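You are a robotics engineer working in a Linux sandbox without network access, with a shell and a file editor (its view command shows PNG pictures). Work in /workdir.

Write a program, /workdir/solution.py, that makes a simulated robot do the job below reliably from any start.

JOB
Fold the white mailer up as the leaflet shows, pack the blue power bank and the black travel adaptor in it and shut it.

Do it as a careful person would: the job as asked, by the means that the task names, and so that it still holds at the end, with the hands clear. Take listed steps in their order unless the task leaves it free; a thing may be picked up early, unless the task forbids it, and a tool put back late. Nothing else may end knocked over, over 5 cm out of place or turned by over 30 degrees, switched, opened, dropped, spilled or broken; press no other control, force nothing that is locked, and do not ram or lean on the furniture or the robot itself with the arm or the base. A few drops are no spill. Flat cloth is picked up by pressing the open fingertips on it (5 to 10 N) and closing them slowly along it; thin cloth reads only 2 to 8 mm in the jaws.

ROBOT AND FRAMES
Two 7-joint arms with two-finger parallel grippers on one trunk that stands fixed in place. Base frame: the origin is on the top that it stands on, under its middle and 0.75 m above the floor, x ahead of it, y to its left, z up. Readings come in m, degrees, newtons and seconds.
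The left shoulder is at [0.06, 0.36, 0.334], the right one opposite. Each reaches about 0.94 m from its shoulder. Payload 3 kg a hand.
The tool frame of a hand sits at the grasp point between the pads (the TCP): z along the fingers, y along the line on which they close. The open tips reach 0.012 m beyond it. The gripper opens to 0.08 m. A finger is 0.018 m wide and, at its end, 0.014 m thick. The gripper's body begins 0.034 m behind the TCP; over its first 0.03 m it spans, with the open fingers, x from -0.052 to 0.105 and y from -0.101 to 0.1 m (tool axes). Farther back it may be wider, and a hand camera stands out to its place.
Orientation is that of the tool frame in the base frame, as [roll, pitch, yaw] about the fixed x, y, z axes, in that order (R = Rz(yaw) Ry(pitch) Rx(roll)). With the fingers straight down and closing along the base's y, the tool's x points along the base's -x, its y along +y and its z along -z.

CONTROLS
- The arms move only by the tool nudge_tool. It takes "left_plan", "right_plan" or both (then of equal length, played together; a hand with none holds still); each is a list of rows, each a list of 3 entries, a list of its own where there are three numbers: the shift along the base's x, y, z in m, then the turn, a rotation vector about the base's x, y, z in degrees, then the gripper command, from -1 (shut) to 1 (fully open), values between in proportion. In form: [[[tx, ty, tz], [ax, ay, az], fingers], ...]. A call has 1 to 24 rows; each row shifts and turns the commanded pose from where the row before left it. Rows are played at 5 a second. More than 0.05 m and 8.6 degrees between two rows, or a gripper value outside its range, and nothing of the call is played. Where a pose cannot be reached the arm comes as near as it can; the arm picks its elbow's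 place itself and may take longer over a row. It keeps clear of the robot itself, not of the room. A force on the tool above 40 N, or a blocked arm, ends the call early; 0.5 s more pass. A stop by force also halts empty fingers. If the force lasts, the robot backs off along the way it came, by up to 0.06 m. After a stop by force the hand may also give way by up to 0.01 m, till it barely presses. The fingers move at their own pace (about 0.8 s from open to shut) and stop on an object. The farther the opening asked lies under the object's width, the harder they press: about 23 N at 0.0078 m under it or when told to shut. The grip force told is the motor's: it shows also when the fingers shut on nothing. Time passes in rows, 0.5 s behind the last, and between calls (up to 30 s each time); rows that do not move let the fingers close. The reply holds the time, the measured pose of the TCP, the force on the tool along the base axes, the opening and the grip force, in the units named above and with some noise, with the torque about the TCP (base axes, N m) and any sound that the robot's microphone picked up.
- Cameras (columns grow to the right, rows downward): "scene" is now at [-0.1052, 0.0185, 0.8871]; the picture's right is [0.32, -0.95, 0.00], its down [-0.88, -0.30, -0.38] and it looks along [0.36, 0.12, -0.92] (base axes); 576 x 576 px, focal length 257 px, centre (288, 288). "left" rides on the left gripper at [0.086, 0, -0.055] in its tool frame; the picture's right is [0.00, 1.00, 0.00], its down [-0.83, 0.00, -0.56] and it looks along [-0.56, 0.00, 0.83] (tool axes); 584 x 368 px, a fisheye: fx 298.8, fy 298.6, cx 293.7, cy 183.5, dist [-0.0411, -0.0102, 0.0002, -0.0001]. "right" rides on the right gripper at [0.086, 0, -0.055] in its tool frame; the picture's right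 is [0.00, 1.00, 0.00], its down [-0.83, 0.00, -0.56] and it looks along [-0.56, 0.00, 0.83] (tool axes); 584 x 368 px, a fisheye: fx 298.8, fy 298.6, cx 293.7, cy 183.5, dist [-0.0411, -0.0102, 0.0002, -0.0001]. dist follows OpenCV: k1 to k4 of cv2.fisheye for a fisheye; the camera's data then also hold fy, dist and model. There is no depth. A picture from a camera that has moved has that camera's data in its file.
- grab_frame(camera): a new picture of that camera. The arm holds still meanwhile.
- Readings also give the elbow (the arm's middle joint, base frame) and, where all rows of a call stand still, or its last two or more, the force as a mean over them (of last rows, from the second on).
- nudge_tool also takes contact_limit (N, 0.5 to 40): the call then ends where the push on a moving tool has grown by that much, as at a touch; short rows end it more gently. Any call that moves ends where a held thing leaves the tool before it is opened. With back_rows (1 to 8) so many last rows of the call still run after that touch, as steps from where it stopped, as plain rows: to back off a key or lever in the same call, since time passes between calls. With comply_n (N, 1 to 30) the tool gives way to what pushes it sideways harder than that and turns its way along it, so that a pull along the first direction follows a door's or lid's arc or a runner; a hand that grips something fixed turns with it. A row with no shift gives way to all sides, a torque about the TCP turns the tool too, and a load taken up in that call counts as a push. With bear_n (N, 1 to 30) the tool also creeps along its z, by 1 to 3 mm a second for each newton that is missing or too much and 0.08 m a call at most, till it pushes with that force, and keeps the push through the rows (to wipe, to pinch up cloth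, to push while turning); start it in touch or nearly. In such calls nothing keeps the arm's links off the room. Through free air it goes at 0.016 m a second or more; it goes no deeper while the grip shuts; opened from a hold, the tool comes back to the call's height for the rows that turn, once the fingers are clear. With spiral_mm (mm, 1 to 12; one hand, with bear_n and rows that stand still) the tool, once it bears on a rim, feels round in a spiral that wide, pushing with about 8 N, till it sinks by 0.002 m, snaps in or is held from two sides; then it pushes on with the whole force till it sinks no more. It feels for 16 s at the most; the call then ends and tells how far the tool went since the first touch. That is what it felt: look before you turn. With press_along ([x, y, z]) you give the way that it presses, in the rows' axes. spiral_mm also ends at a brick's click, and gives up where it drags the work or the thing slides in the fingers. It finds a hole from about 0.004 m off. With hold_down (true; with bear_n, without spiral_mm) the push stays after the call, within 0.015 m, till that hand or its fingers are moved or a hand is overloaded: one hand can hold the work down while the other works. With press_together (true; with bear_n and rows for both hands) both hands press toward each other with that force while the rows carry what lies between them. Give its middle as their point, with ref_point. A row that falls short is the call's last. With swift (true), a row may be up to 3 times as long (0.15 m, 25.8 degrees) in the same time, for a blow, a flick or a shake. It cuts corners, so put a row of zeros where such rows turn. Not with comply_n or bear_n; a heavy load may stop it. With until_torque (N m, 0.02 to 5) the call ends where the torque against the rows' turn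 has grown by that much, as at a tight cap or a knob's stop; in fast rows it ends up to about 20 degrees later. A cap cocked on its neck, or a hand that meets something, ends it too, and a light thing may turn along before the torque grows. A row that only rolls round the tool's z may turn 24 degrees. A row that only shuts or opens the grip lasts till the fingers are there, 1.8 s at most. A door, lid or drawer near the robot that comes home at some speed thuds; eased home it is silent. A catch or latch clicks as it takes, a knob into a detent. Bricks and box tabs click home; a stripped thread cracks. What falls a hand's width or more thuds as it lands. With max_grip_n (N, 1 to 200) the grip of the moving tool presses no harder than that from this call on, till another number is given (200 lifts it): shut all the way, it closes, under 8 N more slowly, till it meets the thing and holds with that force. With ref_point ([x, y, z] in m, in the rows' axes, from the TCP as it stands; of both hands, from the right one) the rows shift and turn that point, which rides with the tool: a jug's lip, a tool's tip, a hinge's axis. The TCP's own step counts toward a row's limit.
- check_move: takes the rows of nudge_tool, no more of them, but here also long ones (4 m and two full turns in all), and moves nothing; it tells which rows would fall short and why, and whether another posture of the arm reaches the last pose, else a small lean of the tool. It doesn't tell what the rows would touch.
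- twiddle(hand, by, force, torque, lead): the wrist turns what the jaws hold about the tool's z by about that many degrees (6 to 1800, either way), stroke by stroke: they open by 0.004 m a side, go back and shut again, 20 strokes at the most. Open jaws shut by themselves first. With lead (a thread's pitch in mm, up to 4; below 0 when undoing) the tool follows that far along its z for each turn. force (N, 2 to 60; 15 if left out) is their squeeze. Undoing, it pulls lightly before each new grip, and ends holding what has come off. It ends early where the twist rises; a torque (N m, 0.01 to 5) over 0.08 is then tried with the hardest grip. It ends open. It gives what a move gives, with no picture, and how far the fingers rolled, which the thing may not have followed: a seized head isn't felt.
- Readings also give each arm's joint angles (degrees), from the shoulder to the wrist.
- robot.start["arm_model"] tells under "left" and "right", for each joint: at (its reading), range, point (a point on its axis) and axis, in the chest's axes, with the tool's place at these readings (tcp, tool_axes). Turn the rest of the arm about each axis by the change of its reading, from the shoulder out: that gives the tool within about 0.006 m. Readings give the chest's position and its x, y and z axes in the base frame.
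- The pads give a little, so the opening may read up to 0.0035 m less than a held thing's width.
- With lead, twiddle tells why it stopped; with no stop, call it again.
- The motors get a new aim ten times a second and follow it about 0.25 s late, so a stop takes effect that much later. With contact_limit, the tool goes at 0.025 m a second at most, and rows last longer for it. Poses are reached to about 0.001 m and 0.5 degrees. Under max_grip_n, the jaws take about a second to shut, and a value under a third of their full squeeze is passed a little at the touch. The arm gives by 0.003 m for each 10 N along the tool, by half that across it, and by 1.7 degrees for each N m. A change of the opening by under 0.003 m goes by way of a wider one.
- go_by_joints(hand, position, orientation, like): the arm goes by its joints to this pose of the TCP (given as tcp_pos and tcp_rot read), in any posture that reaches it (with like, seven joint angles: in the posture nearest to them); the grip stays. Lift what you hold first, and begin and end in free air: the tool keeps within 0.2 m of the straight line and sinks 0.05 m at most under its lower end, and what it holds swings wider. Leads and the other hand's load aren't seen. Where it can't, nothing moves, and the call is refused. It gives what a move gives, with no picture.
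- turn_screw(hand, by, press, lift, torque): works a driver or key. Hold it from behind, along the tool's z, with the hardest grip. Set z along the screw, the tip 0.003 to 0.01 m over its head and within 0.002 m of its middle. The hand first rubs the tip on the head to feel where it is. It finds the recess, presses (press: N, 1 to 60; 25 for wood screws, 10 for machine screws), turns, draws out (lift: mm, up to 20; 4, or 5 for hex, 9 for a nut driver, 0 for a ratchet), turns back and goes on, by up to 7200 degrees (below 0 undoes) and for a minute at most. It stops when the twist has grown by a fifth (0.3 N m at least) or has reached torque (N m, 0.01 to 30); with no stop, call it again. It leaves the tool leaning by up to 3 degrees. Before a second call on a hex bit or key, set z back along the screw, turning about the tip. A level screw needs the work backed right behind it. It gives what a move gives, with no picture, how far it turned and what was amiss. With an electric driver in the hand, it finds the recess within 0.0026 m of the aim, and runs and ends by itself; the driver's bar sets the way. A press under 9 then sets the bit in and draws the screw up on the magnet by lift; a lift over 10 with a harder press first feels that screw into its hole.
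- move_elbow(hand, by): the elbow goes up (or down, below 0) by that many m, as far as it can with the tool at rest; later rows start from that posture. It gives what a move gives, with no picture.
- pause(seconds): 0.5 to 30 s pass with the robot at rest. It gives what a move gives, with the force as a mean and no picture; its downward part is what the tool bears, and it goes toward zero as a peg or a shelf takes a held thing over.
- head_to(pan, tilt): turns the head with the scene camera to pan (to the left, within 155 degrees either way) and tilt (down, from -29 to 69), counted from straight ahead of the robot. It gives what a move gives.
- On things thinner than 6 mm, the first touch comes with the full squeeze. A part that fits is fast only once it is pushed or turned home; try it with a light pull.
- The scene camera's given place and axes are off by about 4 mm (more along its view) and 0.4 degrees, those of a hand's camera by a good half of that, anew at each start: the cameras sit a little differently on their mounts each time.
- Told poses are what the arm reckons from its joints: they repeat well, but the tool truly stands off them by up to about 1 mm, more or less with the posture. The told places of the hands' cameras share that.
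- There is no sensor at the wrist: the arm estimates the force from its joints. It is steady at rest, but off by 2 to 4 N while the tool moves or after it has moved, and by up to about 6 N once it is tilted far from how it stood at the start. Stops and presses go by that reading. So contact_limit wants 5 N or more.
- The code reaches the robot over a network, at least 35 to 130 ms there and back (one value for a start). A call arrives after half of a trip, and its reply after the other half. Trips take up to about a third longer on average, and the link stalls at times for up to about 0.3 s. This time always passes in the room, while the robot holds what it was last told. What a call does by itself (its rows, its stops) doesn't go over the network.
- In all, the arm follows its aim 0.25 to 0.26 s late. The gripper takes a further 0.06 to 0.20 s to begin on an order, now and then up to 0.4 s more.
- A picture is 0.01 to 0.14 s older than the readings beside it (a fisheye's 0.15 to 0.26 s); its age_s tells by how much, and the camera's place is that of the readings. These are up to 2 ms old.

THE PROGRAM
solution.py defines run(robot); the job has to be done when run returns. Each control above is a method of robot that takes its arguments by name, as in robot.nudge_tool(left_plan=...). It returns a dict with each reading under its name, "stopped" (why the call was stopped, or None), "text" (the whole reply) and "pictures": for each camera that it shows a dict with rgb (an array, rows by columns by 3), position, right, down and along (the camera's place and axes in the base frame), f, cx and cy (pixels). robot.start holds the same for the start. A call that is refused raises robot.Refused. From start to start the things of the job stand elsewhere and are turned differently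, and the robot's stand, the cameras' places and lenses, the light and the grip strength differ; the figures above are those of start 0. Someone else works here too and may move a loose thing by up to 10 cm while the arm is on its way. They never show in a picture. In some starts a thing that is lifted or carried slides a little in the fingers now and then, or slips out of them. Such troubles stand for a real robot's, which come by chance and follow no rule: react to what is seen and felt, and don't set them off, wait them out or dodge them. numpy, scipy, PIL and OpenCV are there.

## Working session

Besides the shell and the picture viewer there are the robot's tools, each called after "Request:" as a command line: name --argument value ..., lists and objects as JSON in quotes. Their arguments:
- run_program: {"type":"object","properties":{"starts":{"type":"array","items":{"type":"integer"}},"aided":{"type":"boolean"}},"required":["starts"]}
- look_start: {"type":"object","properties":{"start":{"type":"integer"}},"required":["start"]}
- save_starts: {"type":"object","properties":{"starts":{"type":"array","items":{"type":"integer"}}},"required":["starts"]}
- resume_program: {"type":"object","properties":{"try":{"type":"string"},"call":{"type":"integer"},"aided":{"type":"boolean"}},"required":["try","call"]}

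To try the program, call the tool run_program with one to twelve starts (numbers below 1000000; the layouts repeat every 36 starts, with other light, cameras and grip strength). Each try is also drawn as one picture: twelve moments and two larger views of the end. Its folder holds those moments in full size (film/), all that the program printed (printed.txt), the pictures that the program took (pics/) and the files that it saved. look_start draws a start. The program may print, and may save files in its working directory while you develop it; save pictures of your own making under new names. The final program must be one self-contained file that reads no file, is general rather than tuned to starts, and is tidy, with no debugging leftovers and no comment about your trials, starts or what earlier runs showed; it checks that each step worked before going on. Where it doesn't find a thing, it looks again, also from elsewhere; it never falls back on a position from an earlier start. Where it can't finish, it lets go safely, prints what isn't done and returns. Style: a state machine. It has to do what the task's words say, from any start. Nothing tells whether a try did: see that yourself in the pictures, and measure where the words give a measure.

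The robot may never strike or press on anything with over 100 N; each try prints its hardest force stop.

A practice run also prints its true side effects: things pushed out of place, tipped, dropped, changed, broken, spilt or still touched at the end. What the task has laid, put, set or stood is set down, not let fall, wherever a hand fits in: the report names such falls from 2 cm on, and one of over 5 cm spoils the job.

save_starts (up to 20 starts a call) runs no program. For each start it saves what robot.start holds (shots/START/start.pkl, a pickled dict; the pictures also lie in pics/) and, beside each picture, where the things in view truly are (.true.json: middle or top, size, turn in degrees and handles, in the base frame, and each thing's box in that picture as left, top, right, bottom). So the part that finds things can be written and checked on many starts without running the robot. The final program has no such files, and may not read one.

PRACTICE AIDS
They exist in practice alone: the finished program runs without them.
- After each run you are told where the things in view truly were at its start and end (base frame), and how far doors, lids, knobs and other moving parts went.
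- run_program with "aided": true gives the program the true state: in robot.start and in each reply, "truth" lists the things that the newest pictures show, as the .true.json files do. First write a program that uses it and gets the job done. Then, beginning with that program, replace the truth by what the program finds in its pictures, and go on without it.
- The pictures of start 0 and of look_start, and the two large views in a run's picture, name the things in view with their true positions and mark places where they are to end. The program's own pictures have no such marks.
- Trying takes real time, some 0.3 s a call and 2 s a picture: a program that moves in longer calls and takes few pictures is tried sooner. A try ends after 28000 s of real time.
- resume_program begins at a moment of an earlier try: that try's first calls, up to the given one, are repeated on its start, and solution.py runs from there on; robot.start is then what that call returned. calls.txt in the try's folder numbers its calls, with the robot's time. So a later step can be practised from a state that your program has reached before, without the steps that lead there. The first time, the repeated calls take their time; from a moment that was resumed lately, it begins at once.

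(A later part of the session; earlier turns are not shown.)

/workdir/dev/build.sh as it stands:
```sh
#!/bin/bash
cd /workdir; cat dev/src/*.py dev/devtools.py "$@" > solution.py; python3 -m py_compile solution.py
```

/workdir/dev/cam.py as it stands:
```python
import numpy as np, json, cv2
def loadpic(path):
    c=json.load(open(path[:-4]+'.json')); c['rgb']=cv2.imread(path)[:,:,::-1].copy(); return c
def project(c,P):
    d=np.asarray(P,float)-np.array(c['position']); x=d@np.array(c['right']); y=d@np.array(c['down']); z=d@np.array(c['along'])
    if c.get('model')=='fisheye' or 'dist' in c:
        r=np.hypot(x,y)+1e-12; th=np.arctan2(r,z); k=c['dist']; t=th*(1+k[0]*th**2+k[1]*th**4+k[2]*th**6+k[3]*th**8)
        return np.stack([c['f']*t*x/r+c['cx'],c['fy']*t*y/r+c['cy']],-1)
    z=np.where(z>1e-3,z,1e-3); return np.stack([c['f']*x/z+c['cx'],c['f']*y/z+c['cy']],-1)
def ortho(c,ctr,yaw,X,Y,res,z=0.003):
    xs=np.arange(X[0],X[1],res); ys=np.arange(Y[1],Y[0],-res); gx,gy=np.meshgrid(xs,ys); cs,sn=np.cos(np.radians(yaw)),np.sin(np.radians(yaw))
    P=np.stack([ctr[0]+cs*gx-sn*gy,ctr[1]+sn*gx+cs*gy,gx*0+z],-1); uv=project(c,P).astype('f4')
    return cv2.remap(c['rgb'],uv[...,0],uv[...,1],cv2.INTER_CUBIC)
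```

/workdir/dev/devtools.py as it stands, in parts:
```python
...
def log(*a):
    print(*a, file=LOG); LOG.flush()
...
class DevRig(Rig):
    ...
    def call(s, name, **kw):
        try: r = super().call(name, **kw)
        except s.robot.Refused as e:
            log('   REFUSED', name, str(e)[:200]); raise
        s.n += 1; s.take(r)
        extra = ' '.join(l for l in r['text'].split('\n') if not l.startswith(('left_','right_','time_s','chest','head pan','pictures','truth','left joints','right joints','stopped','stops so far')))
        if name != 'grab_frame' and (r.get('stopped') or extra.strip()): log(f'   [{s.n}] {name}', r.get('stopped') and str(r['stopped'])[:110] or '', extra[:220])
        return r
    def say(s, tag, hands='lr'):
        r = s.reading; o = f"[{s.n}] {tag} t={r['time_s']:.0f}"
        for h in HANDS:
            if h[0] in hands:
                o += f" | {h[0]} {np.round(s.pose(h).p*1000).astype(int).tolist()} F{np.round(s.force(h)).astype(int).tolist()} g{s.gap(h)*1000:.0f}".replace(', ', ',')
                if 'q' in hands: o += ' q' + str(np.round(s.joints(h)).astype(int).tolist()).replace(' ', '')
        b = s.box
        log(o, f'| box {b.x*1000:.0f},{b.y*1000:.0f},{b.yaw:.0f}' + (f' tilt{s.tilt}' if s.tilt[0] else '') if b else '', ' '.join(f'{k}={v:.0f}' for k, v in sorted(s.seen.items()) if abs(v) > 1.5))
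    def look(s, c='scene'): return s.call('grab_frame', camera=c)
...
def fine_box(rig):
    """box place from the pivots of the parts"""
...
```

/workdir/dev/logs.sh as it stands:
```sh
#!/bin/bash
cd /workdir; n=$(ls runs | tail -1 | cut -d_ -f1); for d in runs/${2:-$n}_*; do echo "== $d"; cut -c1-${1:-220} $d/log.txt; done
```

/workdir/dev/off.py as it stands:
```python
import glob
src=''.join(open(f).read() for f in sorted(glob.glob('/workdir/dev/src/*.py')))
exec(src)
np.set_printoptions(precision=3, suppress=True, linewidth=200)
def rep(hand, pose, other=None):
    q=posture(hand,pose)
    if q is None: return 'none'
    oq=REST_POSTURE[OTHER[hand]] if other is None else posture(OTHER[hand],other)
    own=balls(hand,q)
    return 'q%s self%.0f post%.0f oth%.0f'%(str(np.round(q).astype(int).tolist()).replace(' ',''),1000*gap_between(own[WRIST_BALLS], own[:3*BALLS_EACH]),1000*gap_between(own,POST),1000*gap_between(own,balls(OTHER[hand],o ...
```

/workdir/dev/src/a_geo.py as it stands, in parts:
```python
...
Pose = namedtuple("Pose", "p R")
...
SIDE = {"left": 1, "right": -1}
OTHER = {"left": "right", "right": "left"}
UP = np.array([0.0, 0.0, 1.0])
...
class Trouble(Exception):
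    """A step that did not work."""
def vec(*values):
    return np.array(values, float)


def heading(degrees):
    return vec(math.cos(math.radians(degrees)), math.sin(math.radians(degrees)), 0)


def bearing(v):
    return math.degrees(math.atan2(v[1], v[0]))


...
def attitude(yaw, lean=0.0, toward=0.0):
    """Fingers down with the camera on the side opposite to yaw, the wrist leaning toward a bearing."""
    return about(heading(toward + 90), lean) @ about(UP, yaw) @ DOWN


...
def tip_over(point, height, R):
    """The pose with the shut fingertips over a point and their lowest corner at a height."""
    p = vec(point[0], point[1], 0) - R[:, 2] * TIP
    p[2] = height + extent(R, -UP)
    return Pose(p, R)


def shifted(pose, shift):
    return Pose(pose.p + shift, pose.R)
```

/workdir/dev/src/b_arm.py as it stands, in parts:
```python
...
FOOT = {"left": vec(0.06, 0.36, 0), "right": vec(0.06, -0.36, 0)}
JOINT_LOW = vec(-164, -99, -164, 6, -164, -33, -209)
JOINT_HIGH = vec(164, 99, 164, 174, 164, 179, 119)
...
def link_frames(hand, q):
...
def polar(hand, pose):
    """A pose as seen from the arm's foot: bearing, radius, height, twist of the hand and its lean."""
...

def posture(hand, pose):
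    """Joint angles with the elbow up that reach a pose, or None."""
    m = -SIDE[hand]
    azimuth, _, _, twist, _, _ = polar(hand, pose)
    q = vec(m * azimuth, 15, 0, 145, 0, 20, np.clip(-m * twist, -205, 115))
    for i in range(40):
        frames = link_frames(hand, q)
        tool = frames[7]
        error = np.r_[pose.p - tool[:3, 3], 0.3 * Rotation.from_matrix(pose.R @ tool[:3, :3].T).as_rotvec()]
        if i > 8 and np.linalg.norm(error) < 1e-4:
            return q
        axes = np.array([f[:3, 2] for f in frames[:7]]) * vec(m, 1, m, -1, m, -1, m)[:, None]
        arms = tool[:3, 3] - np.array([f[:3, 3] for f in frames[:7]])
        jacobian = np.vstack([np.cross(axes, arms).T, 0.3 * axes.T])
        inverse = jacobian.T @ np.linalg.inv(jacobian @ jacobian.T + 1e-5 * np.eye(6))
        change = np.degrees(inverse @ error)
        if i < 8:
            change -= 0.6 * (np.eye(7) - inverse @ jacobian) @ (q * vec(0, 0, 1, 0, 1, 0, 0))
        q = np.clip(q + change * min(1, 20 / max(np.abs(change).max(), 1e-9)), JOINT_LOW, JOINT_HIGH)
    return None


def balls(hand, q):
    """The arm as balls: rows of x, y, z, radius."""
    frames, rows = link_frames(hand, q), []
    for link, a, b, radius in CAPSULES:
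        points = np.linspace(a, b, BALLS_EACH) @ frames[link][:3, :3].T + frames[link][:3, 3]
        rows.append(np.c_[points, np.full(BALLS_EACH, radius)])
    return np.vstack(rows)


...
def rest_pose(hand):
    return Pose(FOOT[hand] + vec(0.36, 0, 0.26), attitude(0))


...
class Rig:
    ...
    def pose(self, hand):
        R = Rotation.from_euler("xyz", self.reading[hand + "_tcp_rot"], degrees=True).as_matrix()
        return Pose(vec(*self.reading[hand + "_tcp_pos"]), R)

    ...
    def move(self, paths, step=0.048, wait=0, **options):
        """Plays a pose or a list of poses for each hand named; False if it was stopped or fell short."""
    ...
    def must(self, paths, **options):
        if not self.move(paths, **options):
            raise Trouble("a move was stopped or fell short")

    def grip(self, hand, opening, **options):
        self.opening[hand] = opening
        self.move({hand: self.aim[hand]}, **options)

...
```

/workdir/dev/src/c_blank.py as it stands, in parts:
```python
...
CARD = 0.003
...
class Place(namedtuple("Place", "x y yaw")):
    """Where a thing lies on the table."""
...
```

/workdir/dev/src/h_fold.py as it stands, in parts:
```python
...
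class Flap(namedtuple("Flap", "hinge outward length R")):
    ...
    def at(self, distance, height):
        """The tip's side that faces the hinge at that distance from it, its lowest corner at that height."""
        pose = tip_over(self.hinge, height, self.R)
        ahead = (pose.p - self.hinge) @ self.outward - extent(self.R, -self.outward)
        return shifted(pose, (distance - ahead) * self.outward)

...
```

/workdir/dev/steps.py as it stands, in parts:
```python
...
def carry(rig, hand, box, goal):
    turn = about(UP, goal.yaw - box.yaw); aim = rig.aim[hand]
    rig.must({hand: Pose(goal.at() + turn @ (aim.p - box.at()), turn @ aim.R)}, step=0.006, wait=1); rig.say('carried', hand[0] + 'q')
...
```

```bash
cd /workdir; ls runs/*/pics | grep -c png; ls runs/002_start1/pics runs/004_start9/pics; cat dev/e1.py dev/e2.py | head -50
```

```text
232
runs/002_start1/pics:
000_left.json
000_left.png
000_right.json
000_right.png
000_scene.json
000_scene.png

runs/004_start9/pics:
000_left.json
000_left.png
000_right.json
000_right.png
000_scene.json
000_scene.png
002_left.json
002_left.png
004_left.json
004_left.png
007_left.json
007_left.png
009_left.json
009_left.png
011_left.json
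011_left.png
013_left.json
013_left.png
016_left.json
016_left.png
019_right.json
019_right.png
021_right.json
021_right.png
024_right.json
024_right.png
025_scene.json
025_scene.png
def run(robot):
    g=Rig(robot); log(g.box)
    g.move(left=([0.25,0.3,0.25],Rz(-90)@DOWN,0.08),right=([0.25,-0.25,0.25],Rz(90)@DOWN,0.0)); g.say('up'); log(g.r['text']); log(g.r['pictures'].keys())
    g.look('right'); g.look('left'); g.look()
    # table touch, right
    g.move(right=([0.33,-0.19,0.022],None,None)); g.say('above','r')
    for z in (0.014,0.013,0.012,0.011,0.010,0.009,0.008):
        g.move(right=([0.33,-0.19,z],None,None),step=0.003,hold=3); g.say('z%.3f'%z,'r')
    g.move(right=([0.33,-0.19,0.03],None,None),hold=2); g.say('back','r')
    g.move(right=([0.33,-0.25,0.2],None,None))
    # press on the base with the left and drag
    R=g.BR()@Rz(180)@DOWN
    g.move(left=(g.B(0,0.0,0.2),R,0.08)); g.move(left=(g.B(0,0.0,0.025),R,0.08),hold=2); g.say('over','l'); g.look('left')
    for z in (0.016,0.015,0.014,0.013,0.012):
        g.move(left=(g.B(0,0,z),None,None),step=0.003,hold=3); g.say('z%.3f'%z,'l')
    g.move(left=([0.24,0.0,0.012],Rz(-90)@DOWN,None),step=0.01,hold=2); g.say('drag','l'); g.look(); g.say('seen','l')
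    g.move(left=([0.24,0.0,0.05],None,None)); g.move(left=([0.24,0.25,0.25],None,None)); g.look(); g.say('off','l')
def run(robot):
    g=Rig(robot); log(g.box)
    R=g.BR()@Rz(180)@DOWN
    g.move(right=([0.45,-0.3,0.3],Rz(60)@DOWN,0.0))
    g.move(left=([0.35,0.1,0.25],R,0.06)); g.say('up','l')
    g.move(left=(g.B(0,0.0,0.025),R,0.06),hold=2); g.say('over','l')
    g.move(left=(g.B(0,0,0.0125),None,None),step=0.004,hold=3); g.say('press','l'); log(g.r['left_joint angles'])
    p=g.cmd['left'][0].copy()
    for d,n,st in (([0.003,0,0],4,0.002),([0.01,0,0],2,0.002),([0,-0.003,0],4,0.002),([0,-0.02,0],1,0.004),([0,-0.02,0],1,0.008),([0,-0.03,0],1,0.015)):
        for i in range(n):
            p=p+d
            g.move(left=(p,None,None),step=st,hold=2); g.say('drag%s'%d,'l')
    g.look(); g.say('seen','l')
    g.move(left=(None,Rz(-90)@DOWN,None),turn=1,hold=2); g.say('turn','l')
    g.move(left=(g.cmd['left'][0]+[0,0,0.05],None,None)); g.say('off','l')
```

View /workdir/runs/039_start9/film.png

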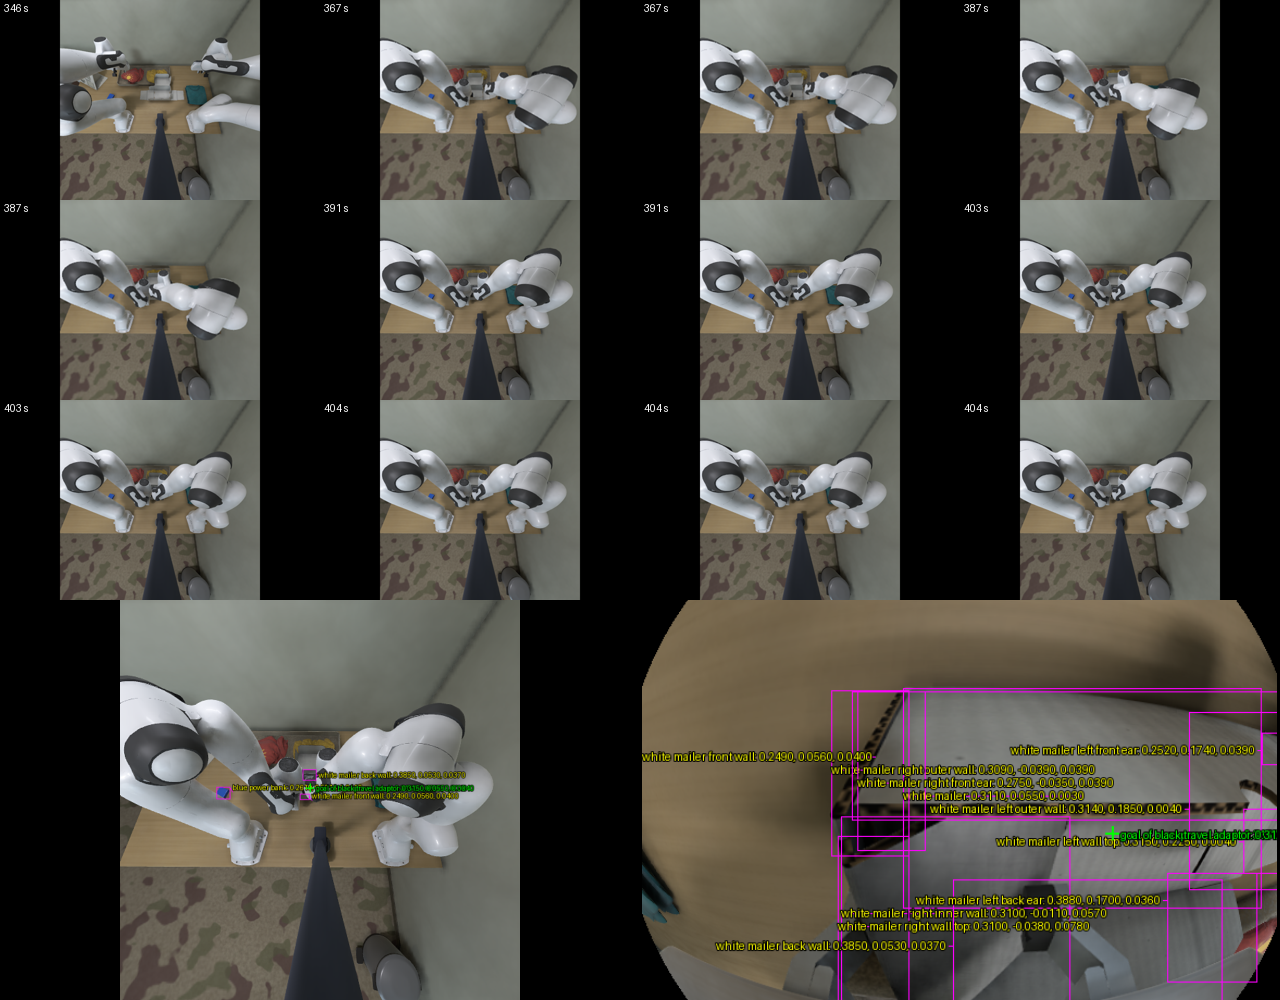

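```bash
cd /workdir; python3 -c "
import json,glob,cv2,numpy as np
best=[]
for f in glob.glob('shots/*/pics/*.true.json'):
    t=json.load(open(f))
    for x in t['things']:
        if x['name']=='mailer leaflet' and 'box' in x:
            b=x['box']; best.append(((b[2]-b[0])*(b[3]-b[1]),f,b))
best.sort(reverse=True); print(best[:8])
ims=[]
for a,f,b in best[:2]:
    im=cv2.imread(f.replace('.true.json','.png'))[b[1]:b[3],b[0]:b[2]]
    s=700/max(im.shape[:2]); im=cv2.resize(im,None,fx=s,fy=s,interpolation=cv2.INTER_CUBIC); c=np.zeros((700,700,3),np.uint8); c[:im.shape[0],:im.shape[1]]=im[:700,:700]; ims.append(c)
cv2.imwrite('tmp/a.png',np.hstack(ims))
"
```

```text
[(76560, 'shots/9/pics/000_left.true.json', [319, 155, 609, 419]), (15334, 'shots/9/pics/000_right.true.json', [524, 108, 606, 295]), (3850, 'shots/9/pics/000_scene.true.json', [185, 155, 262, 205])]
```

View /workdir/tmp/a.png

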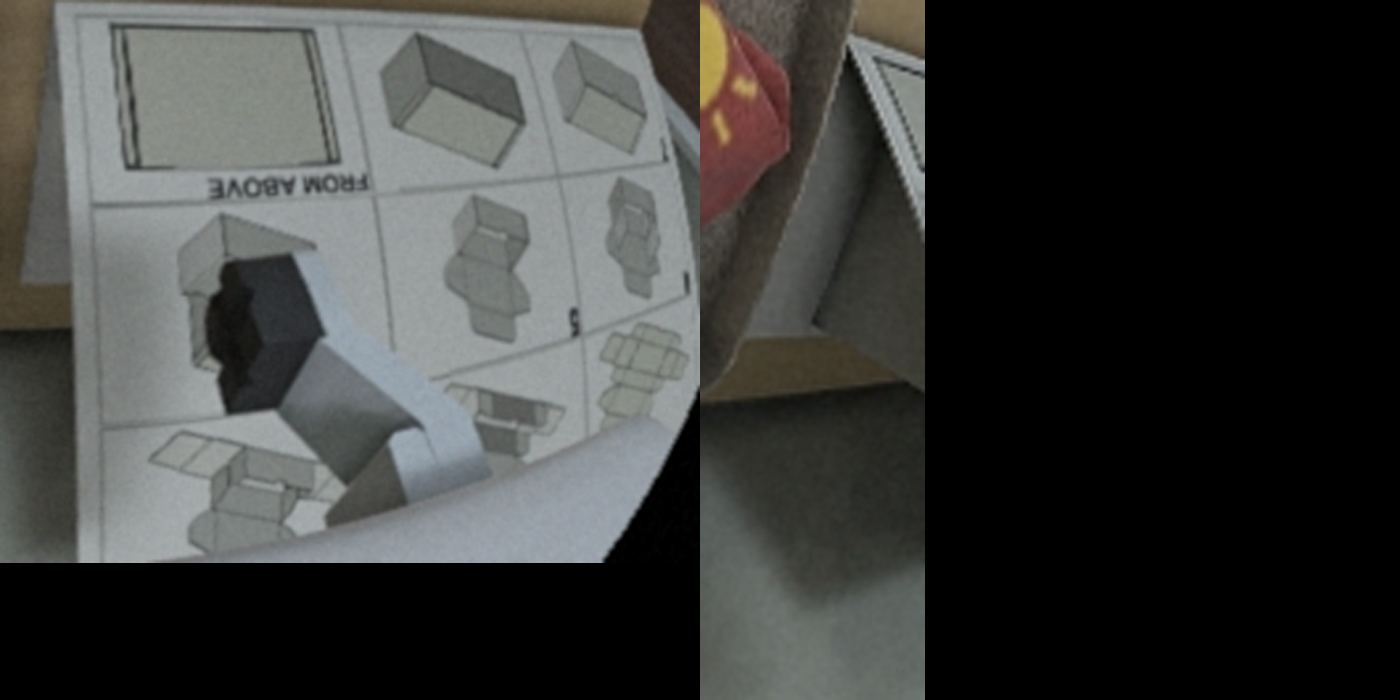

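```bash
cd /workdir/dev; cat > y1.py <<'EOF'
def travel(rig, hand, goal):
    q = posture(hand, goal)
    if q is None: raise Trouble('no posture')
    reply = rig.call("go_by_joints", hand=hand, position=goal.p.tolist(), like=q.tolist(), orientation=Rotation.from_matrix(goal.R).as_euler("xyz", degrees=True).tolist())
    rig.aim[hand] = rig.pose(hand) if reply["stopped"] else goal
def high(pose, z=0.2): return shifted(pose, (z - pose.p[2]) * UP)
def up(rig, hand, z=0.2): rig.must({hand: high(rig.aim[hand], z)})
def press(rig, hand, pose, opening, depth=0.007):
    rig.opening[hand] = opening
    travel(rig, hand, high(pose)); rig.must({hand: shifted(pose, 0.004 * UP)}, step=0.025)
    rig.must({hand: shifted(pose, -depth * UP)}, step=0.002); rig.say('hold', hand[0] + 'q')
def ear(rig, box, hand, sy, top=153):
    sx = -SIDE[hand]; rad, z = (0.049, 0.050) if sy > 0 else (0.042, 0.050)
    def fork(e, height=z, dY=0):
        u = heading(box.yaw) * sx * math.cos(math.radians(e)) - heading(box.yaw + 90) * sy * math.sin(math.radians(e))
        return tip_over(box.at(sx * 0.090, sy * (0.0615 + dY)) + rad * u, height, attitude(bearing(-u)))
    rig.opening[hand] = 0.05
    travel(rig, hand, high(fork(0, z, 0.012))); rig.say('over', hand[0] + 'q')
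    rig.must({hand: fork(0, z + 0.002, 0.012)}, step=0.025)
    rig.opening[hand] = 0.012
    rig.must({hand: fork(0)}, step=0.003); rig.grip(hand, 0, max_grip_n=12); rig.say('pinched', hand[0] + 'q')
    rig.must({hand: [fork(e) for e in np.linspace(0, 90, 12)]}); rig.say('90', hand[0] + 'q')
    ok = rig.move({hand: [fork(e) for e in np.linspace(90, top, 9)]}, wait=1); rig.say('top', hand[0] + 'q')
    rig.call('pause', seconds=4)
    rig.must({hand: [fork(e) for e in np.linspace(top, 88, 9)]}); rig.say('back', hand[0])
    rig.grip(hand, 0.02, max_grip_n=200); up(rig, hand); rig.say('free', '')
def ears(rig):
    for hand in ('right', 'left'):
        other = OTHER[hand]; rig.look(); box = fine_box(rig); log(box); sx = -SIDE[hand]
        press(rig, other, tip_over(box.at(-sx * 0.175, -0.012), CARD, attitude(box.yaw + 90 - 90 * sx)), 0.055)
        goal = Place(0.335, sx * 0.02, -90); carry(rig, other, box, goal)
        rig.look(); box = fine_box(rig); log(box)
        for sy in (-1, 1): ear(rig, box, hand, sy)
        travel(rig, hand, rest_pose(hand))
        carry(rig, other, box, Place(0.295, 0.02, -90))
        up(rig, other); travel(rig, other, rest_pose(other))
def experiment(robot):
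    rig = DevRig(robot)
    ears(rig); rig.look(); rig.say('look', '')
    box = fine_box(rig); log(box)
    def grab(gap, Y, z):
        rig.opening['left'] = gap; return tip_over(box.at(-0.092, Y), z, attitude(box.yaw))
    travel(rig, 'left', grab(0.044, 0.004, 0.19)); rig.must({'left': grab(0.044, 0.004, 0.08)}, step=0.02); rig.say('over', 'lq')
    for gap, Y, z in ((0.044, 0.004, 0.070), (0.036, 0.003, 0.068), (0.028, 0.002, 0.066), (0.02, 0.001, 0.063), (0.012, 0, 0.06), (0.006, 0, 0.057), (0.006, 0, 0.055)):
        rig.must({'left': grab(gap, Y, z)}, step=0.002, wait=1); rig.say('grab', 'l')
    rig.look('left'); rig.look('right'); rig.look()
EOF
./build.sh dev/steps.py dev/y1.py
```

```text
(no output)
```

Request:
resume_program --try "037_start9" --call 139 --aided true

```text
start 9: the program ran to its end; ended at 284 s after 5 calls; force stops 1, the hardest at 40 N; side effects: post box left inner is still touched; picture: runs/041_start9/film.png
truly, at the start (base frame, m): white mailer middle [0.078, 0.155, 0.002], turned -91.0 degrees; blue power bank middle [0.261, 0.551, 0.011], turned 72.0 degrees; white mailer inside top [0.082, 0.155, 0.003], turned -91.0 degrees; black travel adaptor middle [0.256, -0.165, 0.013], turned 87.0 degrees; yellow long-sleeved t-shirt middle [0.565, 0.044, 0.024], its own corners (two of the hem, then the upper outer ends) [[0.627, 0.084, 0.009], [0.631, 0.043, 0.006], [0.601, -0.035, 0.008], [0.488, 0.052, 0.006]], the middle of its top edge [0.589, -0.039, 0.006], 18% lying open; red t-shirt middle [0.552, 0.34, 0.023], its own corners (two of the hem, then the upper outer ends) [[0.636, 0.308, 0.007], [0.553, 0.295, 0.026], [0.521, 0.387, 0.006], [0.629, 0.224, 0.006]], the middle of its top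 edge [0.461, 0.346, 0.008], 25% lying open; laundry tray middle [0.56, 0.19, 0.02], turned -90.0 degrees; white mailer tuck flap middle [0.365, 0.149, 0.002], turned to -0.0 degrees (shut 90.0, open 0.0); mailer leaflet middle [0.591, 0.748, 0.133], turned -91.0 degrees; white mailer left lid wing middle [0.275, 0.26, 0.002], turned to 0.0 degrees (shut 90.0, open 0.0); white mailer right lid wing middle [0.27, 0.041, 0.002], turned to 0.0 degrees (shut 90.0, open 0.0); white mailer lid middle [0.272, 0.151, 0.002], turned to -0.0 degrees (shut 90.0, open 0.0); white mailer left back ear middle [0.177, 0.271, 0.002], turned to 0.0 degrees (shut 90.0, open 0.0); white mailer left inner wall middle [0.082, 0.364, 0.002], turned to 0.0 degrees (shut 90.0, open 0.0); white mailer right back ear middle [0.171, 0.035, 0.002], turned to 0.0 degrees (shut 90.0, open 0.0)
truly, at the end (base frame, m): white mailer middle [0.318, -0.002, 0.002], turned -91.0 degrees; blue power bank middle [0.261, 0.551, 0.011], turned 72.0 degrees; white mailer inside top [0.322, -0.002, 0.003], turned -91.0 degrees; black travel adaptor middle [0.181, 0.719, 0.013], turned -18.0 degrees; white mailer left wall top middle [0.322, 0.168, 0.002], turned to -0.5 degrees (shut 90.0, open 0.0); white mailer left inner wall middle [0.323, 0.207, 0.002], turned to 0.5 degrees (shut 90.0, open 0.0); white mailer left outer wall middle [0.321, 0.128, 0.002], turned to 0.0 degrees (shut 90.0, open 0.0); white mailer left front ear middle [0.252, 0.117, 0.036], turned to -0.1 degrees (shut 90.0, open 0.0); white mailer left back ear middle [0.396, 0.114, 0.034], turned to -1.1 degrees (shut 90.0, open 0.0); white mailer front wall middle [0.25, 0.0, 0.037], turned to 78.6 degrees (shut 90.0, open 0.0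); white mailer back wall middle [0.393, -0.004, 0.036], turned to 68.5 degrees (shut 90.0, open 0.0); white mailer left lid wing middle [0.471, 0.078, 0.089], turned to 86.7 degrees (shut 90.0, open 0.0); white mailer lid middle [0.466, -0.005, 0.062], turned to -75.7 degrees (shut 90.0, open 0.0); laundry tray middle [0.56, 0.19, 0.02], turned -90.0 degrees; folded teal t-shirt middle [0.305, -0.398, 0.031], turned -89.0 degrees; folded teal t-shirt middle [0.313, -0.393, 0.01], turned -91.0 degrees
truly, parts that move: white mailer tuck flap turns from 90 (shut) to 0 (open) degrees: -0 at the start, -0 to -0 on the way, -0 at the end; white mailer left lid wing turns from 90 (shut) to 0 (open) degrees: 0 at the start, 0 to 86.8 on the way, 86.7 at the end; white mailer right lid wing turns from 90 (shut) to 0 (open) degrees: 0 at the start, 0 to 88.4 on the way, 88.4 at the end; white mailer lid turns from 90 (shut) to 0 (open) degrees: -0 at the start, -75.7 to -0 on the way, -75.7 at the end; white mailer left back ear turns from 90 (shut) to 0 (open) degrees: 0 at the start, -1.1 to 0 on the way, -1.1 at the end; white mailer left inner wall turns from 90 (shut) to 0 (open) degrees: 0 at the start, 0 to 0.5 on the way, 0.5 at the end; white mailer right back ear turns from 90 (shut) to 0 (open) degrees: 0 at the start, -1.1 to 0 on the way, -1.1 at the end; white mailer right inner wall turns from 90 (shut) to 0 (open) degrees: -0 at the start, -0 to -0 on the way, -0 at the end
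```

```bash
cd /workdir/dev; ./logs.sh 200
```

```text
== runs/041_start9
Place(x=0.307, y=-0.036, yaw=-89.0)
[4] hold t=281 | l [292,139,15] F[-4,4,22] g55 q[43,18,-1,166,-5,-4,-42] | box 307,-36,-89 B=68 F=79 L=-75 lw=87
   [5] nudge_tool stopped in row 10 (left hand): the force on the tool passed its limit at 40 N (the readings are from after the 
Traceback (most recent call last):
  File "solution.py", line 747, in run
    try: experiment(robot)
         ~~~~~~~~~~^^^^^^^
  File "solution.py", line 908, in experiment
    ears(rig); rig.look(); rig.say('look', '')
    ~~~~^^^^^
  File "solution.py", line 900, in ears
    goal = Place(0.335, sx * 0.02, -90); carry(rig, other, box, goal)
                                         ~~~~~^^^^^^^^^^^^^^^^^^^^^^^
  File "solution.py", line 811, in carry
    rig.must({hand: Pose(goal.at() + turn @ (aim.p - box.at()), turn @ aim.R)}, step=0.006, wait=1); rig.say('carried', hand[0] + 'q')
    ~~~~~~~~^^^^^^^^^^^^^^^^^^^^^^^^^^^^^^^^^^^^^^^^^^^^^^^^^^^^^^^^^^^^^^^^^^^^^^^^^^^^^^^^^^^^^^^
  File "solution.py", line 243, in must
    raise Trouble("a move was stopped or fell short")
<run_path>.Trouble: a move was stopped or fell short
```

```bash
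cd /workdir/dev; cat > /tmp/t.py <<'EOF'
exec(open('/workdir/dev/off.py').read())
for r in (0.27,0.28,0.29,0.30,0.31,0.33):
    print(r, [np.round(posture('right',tip_over(FOOT['right']+r*heading(40),z,attitude(40)))[[2,3,4,5]]).astype(int).tolist() if posture('right',tip_over(FOOT['right']+r*heading(40),z,attitude(40))) is not None else None for z in (0,0.05,0.11,0.19,0.25)])
EOF
python3 /tmp/t.py; python3 - <<'EOF'
import sys; sys.path.insert(0,'/workdir/dev')
from cam import *
import glob
print(glob.glob('/workdir/runs/004_start9/pics/*.png')[:3])
EOF
```

```text
0.27 [[0, 174, 0, -11], None, None, None, [0, 171, 0, 58]]
0.28 [[0, 172, 0, -9], None, None, None, [0, 170, 0, 57]]
0.29 [[0, 171, 0, -8], None, None, [0, 173, 0, 42], [0, 169, 0, 56]]
0.3 [[0, 169, 0, -7], [0, 172, 0, 5], None, [0, 172, 0, 41], [0, 167, 0, 55]]
0.31 [[0, 167, 0, -5], [0, 171, 0, 6], [0, 172, 0, 20], [0, 170, 0, 41], [0, 166, 0, 54]]
0.33 [[0, 164, 0, -3], [0, 167, 0, 7], [0, 169, 0, 21], [0, 167, 0, 39], [0, 163, 0, 52]]
['/workdir/runs/004_start9/pics/002_left.png', '/workdir/runs/004_start9/pics/000_scene.png', '/workdir/runs/004_start9/pics/000_left.png']
```

```bash
cd /workdir/dev; python3 - <<'EOF'
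s=open('src/b_arm.py').read()
a=s.index('def posture(hand, pose):'); b=s.index('def balls(')
s=s[:a]+'''def solve_arm(hand, pose, swing):
    """Joint angles with the elbow up and the wrist swung that far to the outer side, or None."""
    m = -SIDE[hand]
    azimuth, _, _, twist, _, _ = polar(hand, pose)
    q = vec(m * azimuth - 0.3 * swing, 20, 0, 150, -swing, 20, np.clip(swing - m * twist, -200, 110))
    for _ in range(40):
        frames = link_frames(hand, q)
        tool = frames[7]
        error = np.r_[pose.p - tool[:3, 3], 0.3 * Rotation.from_matrix(pose.R @ tool[:3, :3].T).as_rotvec()]
        if np.linalg.norm(error) < 2e-4:
            return q
        axes = np.array([f[:3, 2] for f in frames[:6]]) * vec(m, 1, m, -1, m, -1)[:, None]
        arms = tool[:3, 3] - np.array([f[:3, 3] for f in frames[:6]])
        jacobian = np.vstack([np.cross(axes, arms).T, 0.3 * axes.T])
        change = np.degrees(jacobian.T @ np.linalg.solve(jacobian @ jacobian.T + 1e-5 * np.eye(6), error))
        q = np.clip(q + np.r_[change, 0] * min(1, 20 / max(np.abs(change).max(), 1e-9)), JOINT_LOW, JOINT_HIGH)
    return None


def posture(hand, pose, near=None):
    """Joint angles for a pose, swung just enough to keep the elbow from its end there and at a nearer pose."""
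    for swing in (0, 15, 30, 45, 60, 75):
        found = [solve_arm(hand, each, swing) for each in ([pose] if near is None else [pose, near])]
        if all(q is not None and q[3] < 168 for q in found):
            return found[0]
    return None


'''+s[b:]
open('src/b_arm.py','w').write(s)
EOF
cat > /tmp/t.py <<'EOF'
exec(open('/workdir/dev/off.py').read())
import time; t=time.time()
for r in (0.25,0.265,0.28,0.30,0.32,0.4):
    for z in (0,0.05,0.11,0.19):
        p=tip_over(FOOT['right']+r*heading(25),z,attitude(0)); q=posture('right',p)
        print(r,z,rep('right',p), None if q is None else (link_frames('right',q)[3][:3,3].round(2), link_frames('right',q)[5][:3,3].round(2), p.p.round(2)))
print(time.time()-t)
print(rep('left',tip_over(FOOT['left']+0.28*heading(-25),0.05,attitude(0))))
EOF
python3 /tmp/t.py
```

```text
0.25 0 q[60,28,-48,168,-70,-22,85] self77 post233 oth360 (array([ 0.21, -0.22,  0.59]), array([ 0.28, -0.34,  0.22]), array([ 0.29, -0.25,  0.01]))
0.25 0.05 none None
0.25 0.11 none None
0.25 0.19 none None
0.265 0 q[49,24,-39,166,-72,-15,85] self92 post236 oth389 (array([ 0.22, -0.25,  0.6 ]), array([ 0.29, -0.34,  0.22]), array([ 0.3 , -0.25,  0.01]))
0.265 0.05 none None
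0.265 0.11 none None
0.265 0.19 none None
0.28 0 q[35,20,-23,167,-57,-9,70] self107 post226 oth422 (array([ 0.22, -0.28,  0.61]), array([ 0.28, -0.32,  0.22]), array([ 0.31, -0.24,  0.01]))
0.28 0.05 none None
0.28 0.11 none None
0.28 0.19 none None
0.3 0 q[27,18,-12,167,-39,-6,55] self118 post223 oth434 (array([ 0.23, -0.29,  0.61]), array([ 0.28, -0.31,  0.22]), array([ 0.33, -0.23,  0.01]))
0.3 0.05 q[-59,15,66,167,-64,16,70] self83 post243 oth425 (array([ 0.18, -0.42,  0.63]), array([ 0.3 , -0.32,  0.27]), array([ 0.33, -0.23,  0.06]))
0.3 0.11 none None
0.3 0.19 q[-97,67,113,166,-63,73,70] self85 post243 oth388 (array([ 0.1 , -0.65,  0.48]), array([ 0.3 , -0.32,  0.41]), array([ 0.33, -0.23,  0.2 ]))
0.32 0 q[25,18,0,166,0,-4,25] self122 post222 oth431 (array([ 0.22, -0.29,  0.61]), array([ 0.27, -0.26,  0.22]), array([ 0.35, -0.22,  0.01]))
0.32 0.05 q[-34,9,48,166,-42,10,55] self100 post243 oth415 (array([ 0.18, -0.37,  0.64]), array([ 0.3 , -0.3 ,  0.27]), array([ 0.35, -0.22,  0.06]))
0.32 0.11 q[-101,21,114,168,-44,28,55] self77 post243 oth393 (array([ 0.12, -0.45,  0.64]), array([ 0.3 , -0.3 ,  0.33]), array([ 0.35, -0.22,  0.12]))
0.32 0.19 q[48,-31,-28,168,-21,42,40] self114 post235 oth376 (array([ 0.02, -0.46,  0.64]), array([ 0.28, -0.28,  0.41]), array([ 0.35, -0.22,  0.2 ]))
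0.4 0 q[25,22,0,153,0,5,25] self198 post222 oth401 (array([ 0.24, -0.28,  0.59]), array([ 0.34, -0.23,  0.22]), array([ 0.42, -0.19,  0.01]))
0.4 0.05 q[25,12,0,155,0,13,25] self190 post222 oth379 (array([ 0.19, -0.3 ,  0.63]), array([ 0.34, -0.23,  0.27]), array([ 0.42, -0.19,  0.06]))
0.4 0.11 q[25,0,0,156,0,23,25] self185 post222 oth356 (array([ 0.14, -0.32,  0.65]), array([ 0.34, -0.23,  0.33]), array([ 0.42, -0.19,  0.12]))
0.4 0.19 q[25,-13,0,155,0,38,25] self192 post222 oth337 (array([ 0.07, -0.36,  0.66]), array([ 0.34, -0.23,  0.41]), array([ 0.42, -0.19,  0.2 ]))
0.4771111011505127
none
```

```bash
cd /workdir/dev; python3 - <<'EOF'
s=open('src/b_arm.py').read()
a=s.index('def solve_arm('); b=s.index('def balls(')
s=s[:a]+'''def posture(hand, pose):
    """Joint angles with the elbow up that reach a pose, or None."""
    m = -SIDE[hand]
    azimuth, _, _, twist, _, _ = polar(hand, pose)
    q = vec(m * azimuth, 15, 0, 145, 0, 20, np.clip(-m * twist, -205, 115))
    for i in range(40):
        frames = link_frames(hand, q)
        tool = frames[7]
        error = np.r_[pose.p - tool[:3, 3], 0.3 * Rotation.from_matrix(pose.R @ tool[:3, :3].T).as_rotvec()]
        if i > 8 and np.linalg.norm(error) < 1e-4:
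            return q
        axes = np.array([f[:3, 2] for f in frames[:7]]) * vec(m, 1, m, -1, m, -1, m)[:, None]
        arms = tool[:3, 3] - np.array([f[:3, 3] for f in frames[:7]])
        jacobian = np.vstack([np.cross(axes, arms).T, 0.3 * axes.T])
        inverse = jacobian.T @ np.linalg.inv(jacobian @ jacobian.T + 1e-5 * np.eye(6))
        change = np.degrees(inverse @ error)
        if i < 8:
            change -= 0.6 * (np.eye(7) - inverse @ jacobian) @ (q * vec(0, 0, 1, 0, 1, 0, 0))
        q = np.clip(q + change * min(1, 20 / max(np.abs(change).max(), 1e-9)), JOINT_LOW, JOINT_HIGH)
    return None


'''+s[b:]
open('src/b_arm.py','w').write(s)
EOF
cat > y1.py <<'EOF'
def travel(rig, hand, goal):
    q = posture(hand, goal)
    if q is None: raise Trouble('no posture')
    reply = rig.call("go_by_joints", hand=hand, position=goal.p.tolist(), like=q.tolist(), orientation=Rotation.from_matrix(goal.R).as_euler("xyz", degrees=True).tolist())
    rig.aim[hand] = rig.pose(hand) if reply["stopped"] else goal
def roomy(hand, pose, z):
    off = pose.p - FOOT[hand]; off[2] = 0; r = np.linalg.norm(off)
    return Pose(FOOT[hand] + off * max(1, 0.33 / r) + z * UP, pose.R)
def forward(hand, pose, z):
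    dy = pose.p[1] - FOOT[hand][1]
    return Pose(vec(max(pose.p[0], 0.06 + math.sqrt(max(0.33 ** 2 - dy ** 2, 0))), pose.p[1], z), pose.R)
def come(rig, hand, pose, opening, over, out=roomy):
    """by joints to a place above, then down to `over` above the pose"""
    rig.opening[hand] = opening
    travel(rig, hand, out(hand, pose, 0.2))
    rig.must({hand: [out(hand, pose, min(0.2, pose.p[2] + over + 0.02)), shifted(pose, over * UP)]}, step=0.025)
def leave(rig, hand, over, out=roomy):
    pose = rig.aim[hand]
    rig.must({hand: [shifted(pose, over * UP), out(hand, pose, pose.p[2] + over + 0.02), out(hand, pose, max(0.2, pose.p[2] + over + 0.02))]})
def home(rig, hand): travel(rig, hand, rest_pose(hand))
def ear(rig, box, hand, sy, top=153):
    sx = -SIDE[hand]; rad, z = (0.049, 0.050) if sy > 0 else (0.042, 0.050)
    def fork(e, height=z, dY=0):
        u = heading(box.yaw) * sx * math.cos(math.radians(e)) - heading(box.yaw + 90) * sy * math.sin(math.radians(e))
        return tip_over(box.at(sx * 0.090, sy * (0.0615 + dY)) + rad * u, height, attitude(bearing(-u)))
    come(rig, hand, fork(0, z, 0.012), 0.05, 0.035); rig.say('over', hand[0] + 'q')
    rig.must({hand: fork(0, z + 0.002, 0.012)}, step=0.02)
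    rig.opening[hand] = 0.012
    rig.must({hand: fork(0)}, step=0.003); rig.grip(hand, 0, max_grip_n=12); rig.say('pinched', hand[0] + 'q')
    rig.must({hand: [fork(e) for e in np.linspace(0, 90, 12)]}); rig.say('90', hand[0] + 'q')
    ok = rig.move({hand: [fork(e) for e in np.linspace(90, top, 9)]}, wait=1); rig.say('top', hand[0] + 'q')
    rig.call('pause', seconds=4)
    rig.must({hand: [fork(e) for e in np.linspace(top, 88, 9)]}); rig.say('back', hand[0])
    rig.grip(hand, 0.02, max_grip_n=200); leave(rig, hand, 0.04); rig.say('free', '')
def ears(rig, hand, X):
    other = OTHER[hand]; rig.look(); box = fine_box(rig); log(box); sx = -SIDE[hand]
    pose = tip_over(box.at(-sx * X, 0.04), CARD, attitude(box.yaw + 90 - 90 * sx))
    come(rig, other, pose, 0, 0.004, forward); rig.must({other: shifted(pose, -0.005 * UP)}, step=0.002); rig.say('hold', other[0] + 'q')
    for sy in (-1, 1): ear(rig, box, hand, sy)
    leave(rig, other, 0.01, forward)
    home(rig, hand); home(rig, other)
def carry(rig, hand, goal):
    rig.look(); box = fine_box(rig); log(box); sx = -SIDE[hand]
    def pinch(box, dY=0, z=0.056): return tip_over(box.at(sx * 0.03, -0.0615 + dY), z, attitude(box.yaw + 90 + 90 * sx))
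    come(rig, hand, pinch(box, -0.008), 0.04, 0.03); rig.must({hand: pinch(box, -0.008)}, step=0.015)
    rig.opening[hand] = 0.008; rig.must({hand: pinch(box)}, step=0.003); rig.grip(hand, 0, max_grip_n=200); rig.say('pinched', hand[0] + 'q')
    rig.must({hand: pinch(goal)}, step=0.01); rig.say('carried', hand[0] + 'q')
    rig.grip(hand, 0.04); leave(rig, hand, 0.03); home(rig, hand)
def experiment(robot):
    rig = DevRig(robot)
    carry(rig, 'right', Place(0.295, -0.04, -90))
    ears(rig, 'left', 0.175)
    carry(rig, 'right', Place(0.295, 0.075, -90))
    ears(rig, 'right', 0.155)
    rig.look(); rig.say('look', '')
    box = fine_box(rig); log(box)
    def grab(gap, Y, z, yaw):
        rig.opening['left'] = gap; return tip_over(box.at(-0.092, Y), z, attitude(box.yaw + yaw))
    come(rig, 'left', grab(0.044, 0.004, 0.07, 6), 0.044, 0.012); rig.say('over', 'lq')
    for gap, Y, z, yaw in ((0.044, 0.004, 0.070, 6), (0.036, 0.003, 0.068, 9), (0.028, 0.002, 0.066, 12), (0.02, 0.001, 0.063, 15), (0.012, 0, 0.06, 18), (0.006, 0, 0.057, 18), (0.006, 0, 0.055, 18)):
        rig.must({'left': grab(gap, Y, z, yaw)}, step=0.002, wait=1); rig.say('grab', 'l')
    rig.look('left'); rig.look('right'); rig.look()
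EOF
./build.sh dev/steps.py dev/y1.py
```

```text
(no output)
```

Request:
resume_program --try "037_start9" --call 139 --aided true

```text
start 9: the program ran to its end; ended at 439 s after 91 calls; force stops 0; side effects: post box left front ear is still touched; post box left back ear is still touched; picture: runs/042_start9/film.png
truly, at the start (base frame, m): white mailer middle [0.078, 0.155, 0.002], turned -91.0 degrees; blue power bank middle [0.261, 0.551, 0.011], turned 72.0 degrees; white mailer inside top [0.082, 0.155, 0.003], turned -91.0 degrees; black travel adaptor middle [0.256, -0.165, 0.013], turned 87.0 degrees; yellow long-sleeved t-shirt middle [0.565, 0.044, 0.024], its own corners (two of the hem, then the upper outer ends) [[0.627, 0.084, 0.009], [0.631, 0.043, 0.006], [0.601, -0.035, 0.008], [0.488, 0.052, 0.006]], the middle of its top edge [0.589, -0.039, 0.006], 18% lying open; red t-shirt middle [0.552, 0.34, 0.023], its own corners (two of the hem, then the upper outer ends) [[0.636, 0.308, 0.007], [0.553, 0.295, 0.026], [0.521, 0.387, 0.006], [0.629, 0.224, 0.006]], the middle of its top edge [0.461, 0.346, 0.008], 25% lying open; laundry tray middle [0.56, 0.19, 0.02], turned -90.0 degrees; white mailer tuck flap middle [0.365, 0.149, 0.002], turned to -0.0 degrees (shut 90.0, open 0.0); mailer leaflet middle [0.591, 0.748, 0.133], turned -91.0 degrees; white mailer left lid wing middle [0.275, 0.26, 0.002], turned to 0.0 degrees (shut 90.0, open 0.0); white mailer right lid wing middle [0.27, 0.041, 0.002], turned to 0.0 degrees (shut 90.0, open 0.0); white mailer lid middle [0.272, 0.151, 0.002], turned to -0.0 degrees (shut 90.0, open 0.0); white mailer left back ear middle [0.177, 0.271, 0.002], turned to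 0.0 degrees (shut 90.0, open 0.0); white mailer left inner wall middle [0.082, 0.364, 0.002], turned to 0.0 degrees (shut 90.0, open 0.0); white mailer right back ear middle [0.171, 0.035, 0.002], turned to 0.0 degrees (shut 90.0, open 0.0)
truly, at the end (base frame, m): white mailer middle [0.298, 0.072, 0.002], turned -89.0 degrees; blue power bank middle [0.261, 0.551, 0.011], turned 72.0 degrees; white mailer inside top [0.302, 0.072, 0.003], turned -89.0 degrees; white mailer left back ear middle [0.331, 0.165, 0.038], turned to 86.0 degrees (shut 90.0, open 0.0); white mailer left front ear middle [0.26, 0.163, 0.038], turned to 85.9 degrees (shut 90.0, open 0.0); white mailer left outer wall middle [0.295, 0.202, 0.002], turned to 0.2 degrees (shut 90.0, open 0.0); white mailer left wall top middle [0.294, 0.242, 0.002], turned to 0.8 degrees (shut 90.0, open 0.0); white mailer back wall middle [0.36, 0.074, 0.038], turned to 88.0 degrees (shut 90.0, open 0.0); white mailer front wall middle [0.234, 0.071, 0.038], turned to 87.2 degrees (shut 90.0, open 0.0); white mailer left lid wing middle [0.416, 0.163, 0.108], turned to 77.5 degrees (shut 90.0, open 0.0); white mailer left inner wall middle [0.293, 0.281, 0.003], turned to -0.0 degrees (shut 90.0, open 0.0); white mailer lid middle [0.421, 0.075, 0.081], turned to -81.3 degrees (shut 90.0, open 0.0); white mailer right back ear middle [0.335, -0.018, 0.038], turned to 88.0 degrees (shut 90.0, open 0.0); white mailer right front ear middle [0.264, -0.02, 0.038], turned to 86.0 degrees (shut 90.0, open 0.0); white mailer tuck flap middle [0.475, 0.076, 0.121], turned to 92.0 degrees (shut 90.0, open 0.0); white mailer right lid wing middle [0.42, -0.012, 0.108], turned to 78.5 degrees (shut 90.0, open 0.0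)
truly, parts that move: white mailer tuck flap turns from 90 (shut) to 0 (open) degrees: -0 at the start, -0 to 92.7 on the way, 92 at the end; white mailer left lid wing turns from 90 (shut) to 0 (open) degrees: 0 at the start, 0 to 86.8 on the way, 77.5 at the end; white mailer right lid wing turns from 90 (shut) to 0 (open) degrees: 0 at the start, 0 to 88.4 on the way, 78.5 at the end; white mailer lid turns from 90 (shut) to 0 (open) degrees: -0 at the start, -81.3 to -0 on the way, -81.3 at the end; white mailer left back ear turns from 90 (shut) to 0 (open) degrees: 0 at the start, -1.1 to 151.8 on the way, 86 at the end; white mailer left inner wall turns from 90 (shut) to 0 (open) degrees: 0 at the start, 0 to 0 on the way, -0 at the end; white mailer right back ear turns from 90 (shut) to 0 (open) degrees: 0 at the start, -1.1 to 152 on the way, 88 at the end; white mailer right inner wall turns from 90 (shut) to 0 (open) degrees: -0 at the start, -0 to 0.1 on the way, 0 at the end
```

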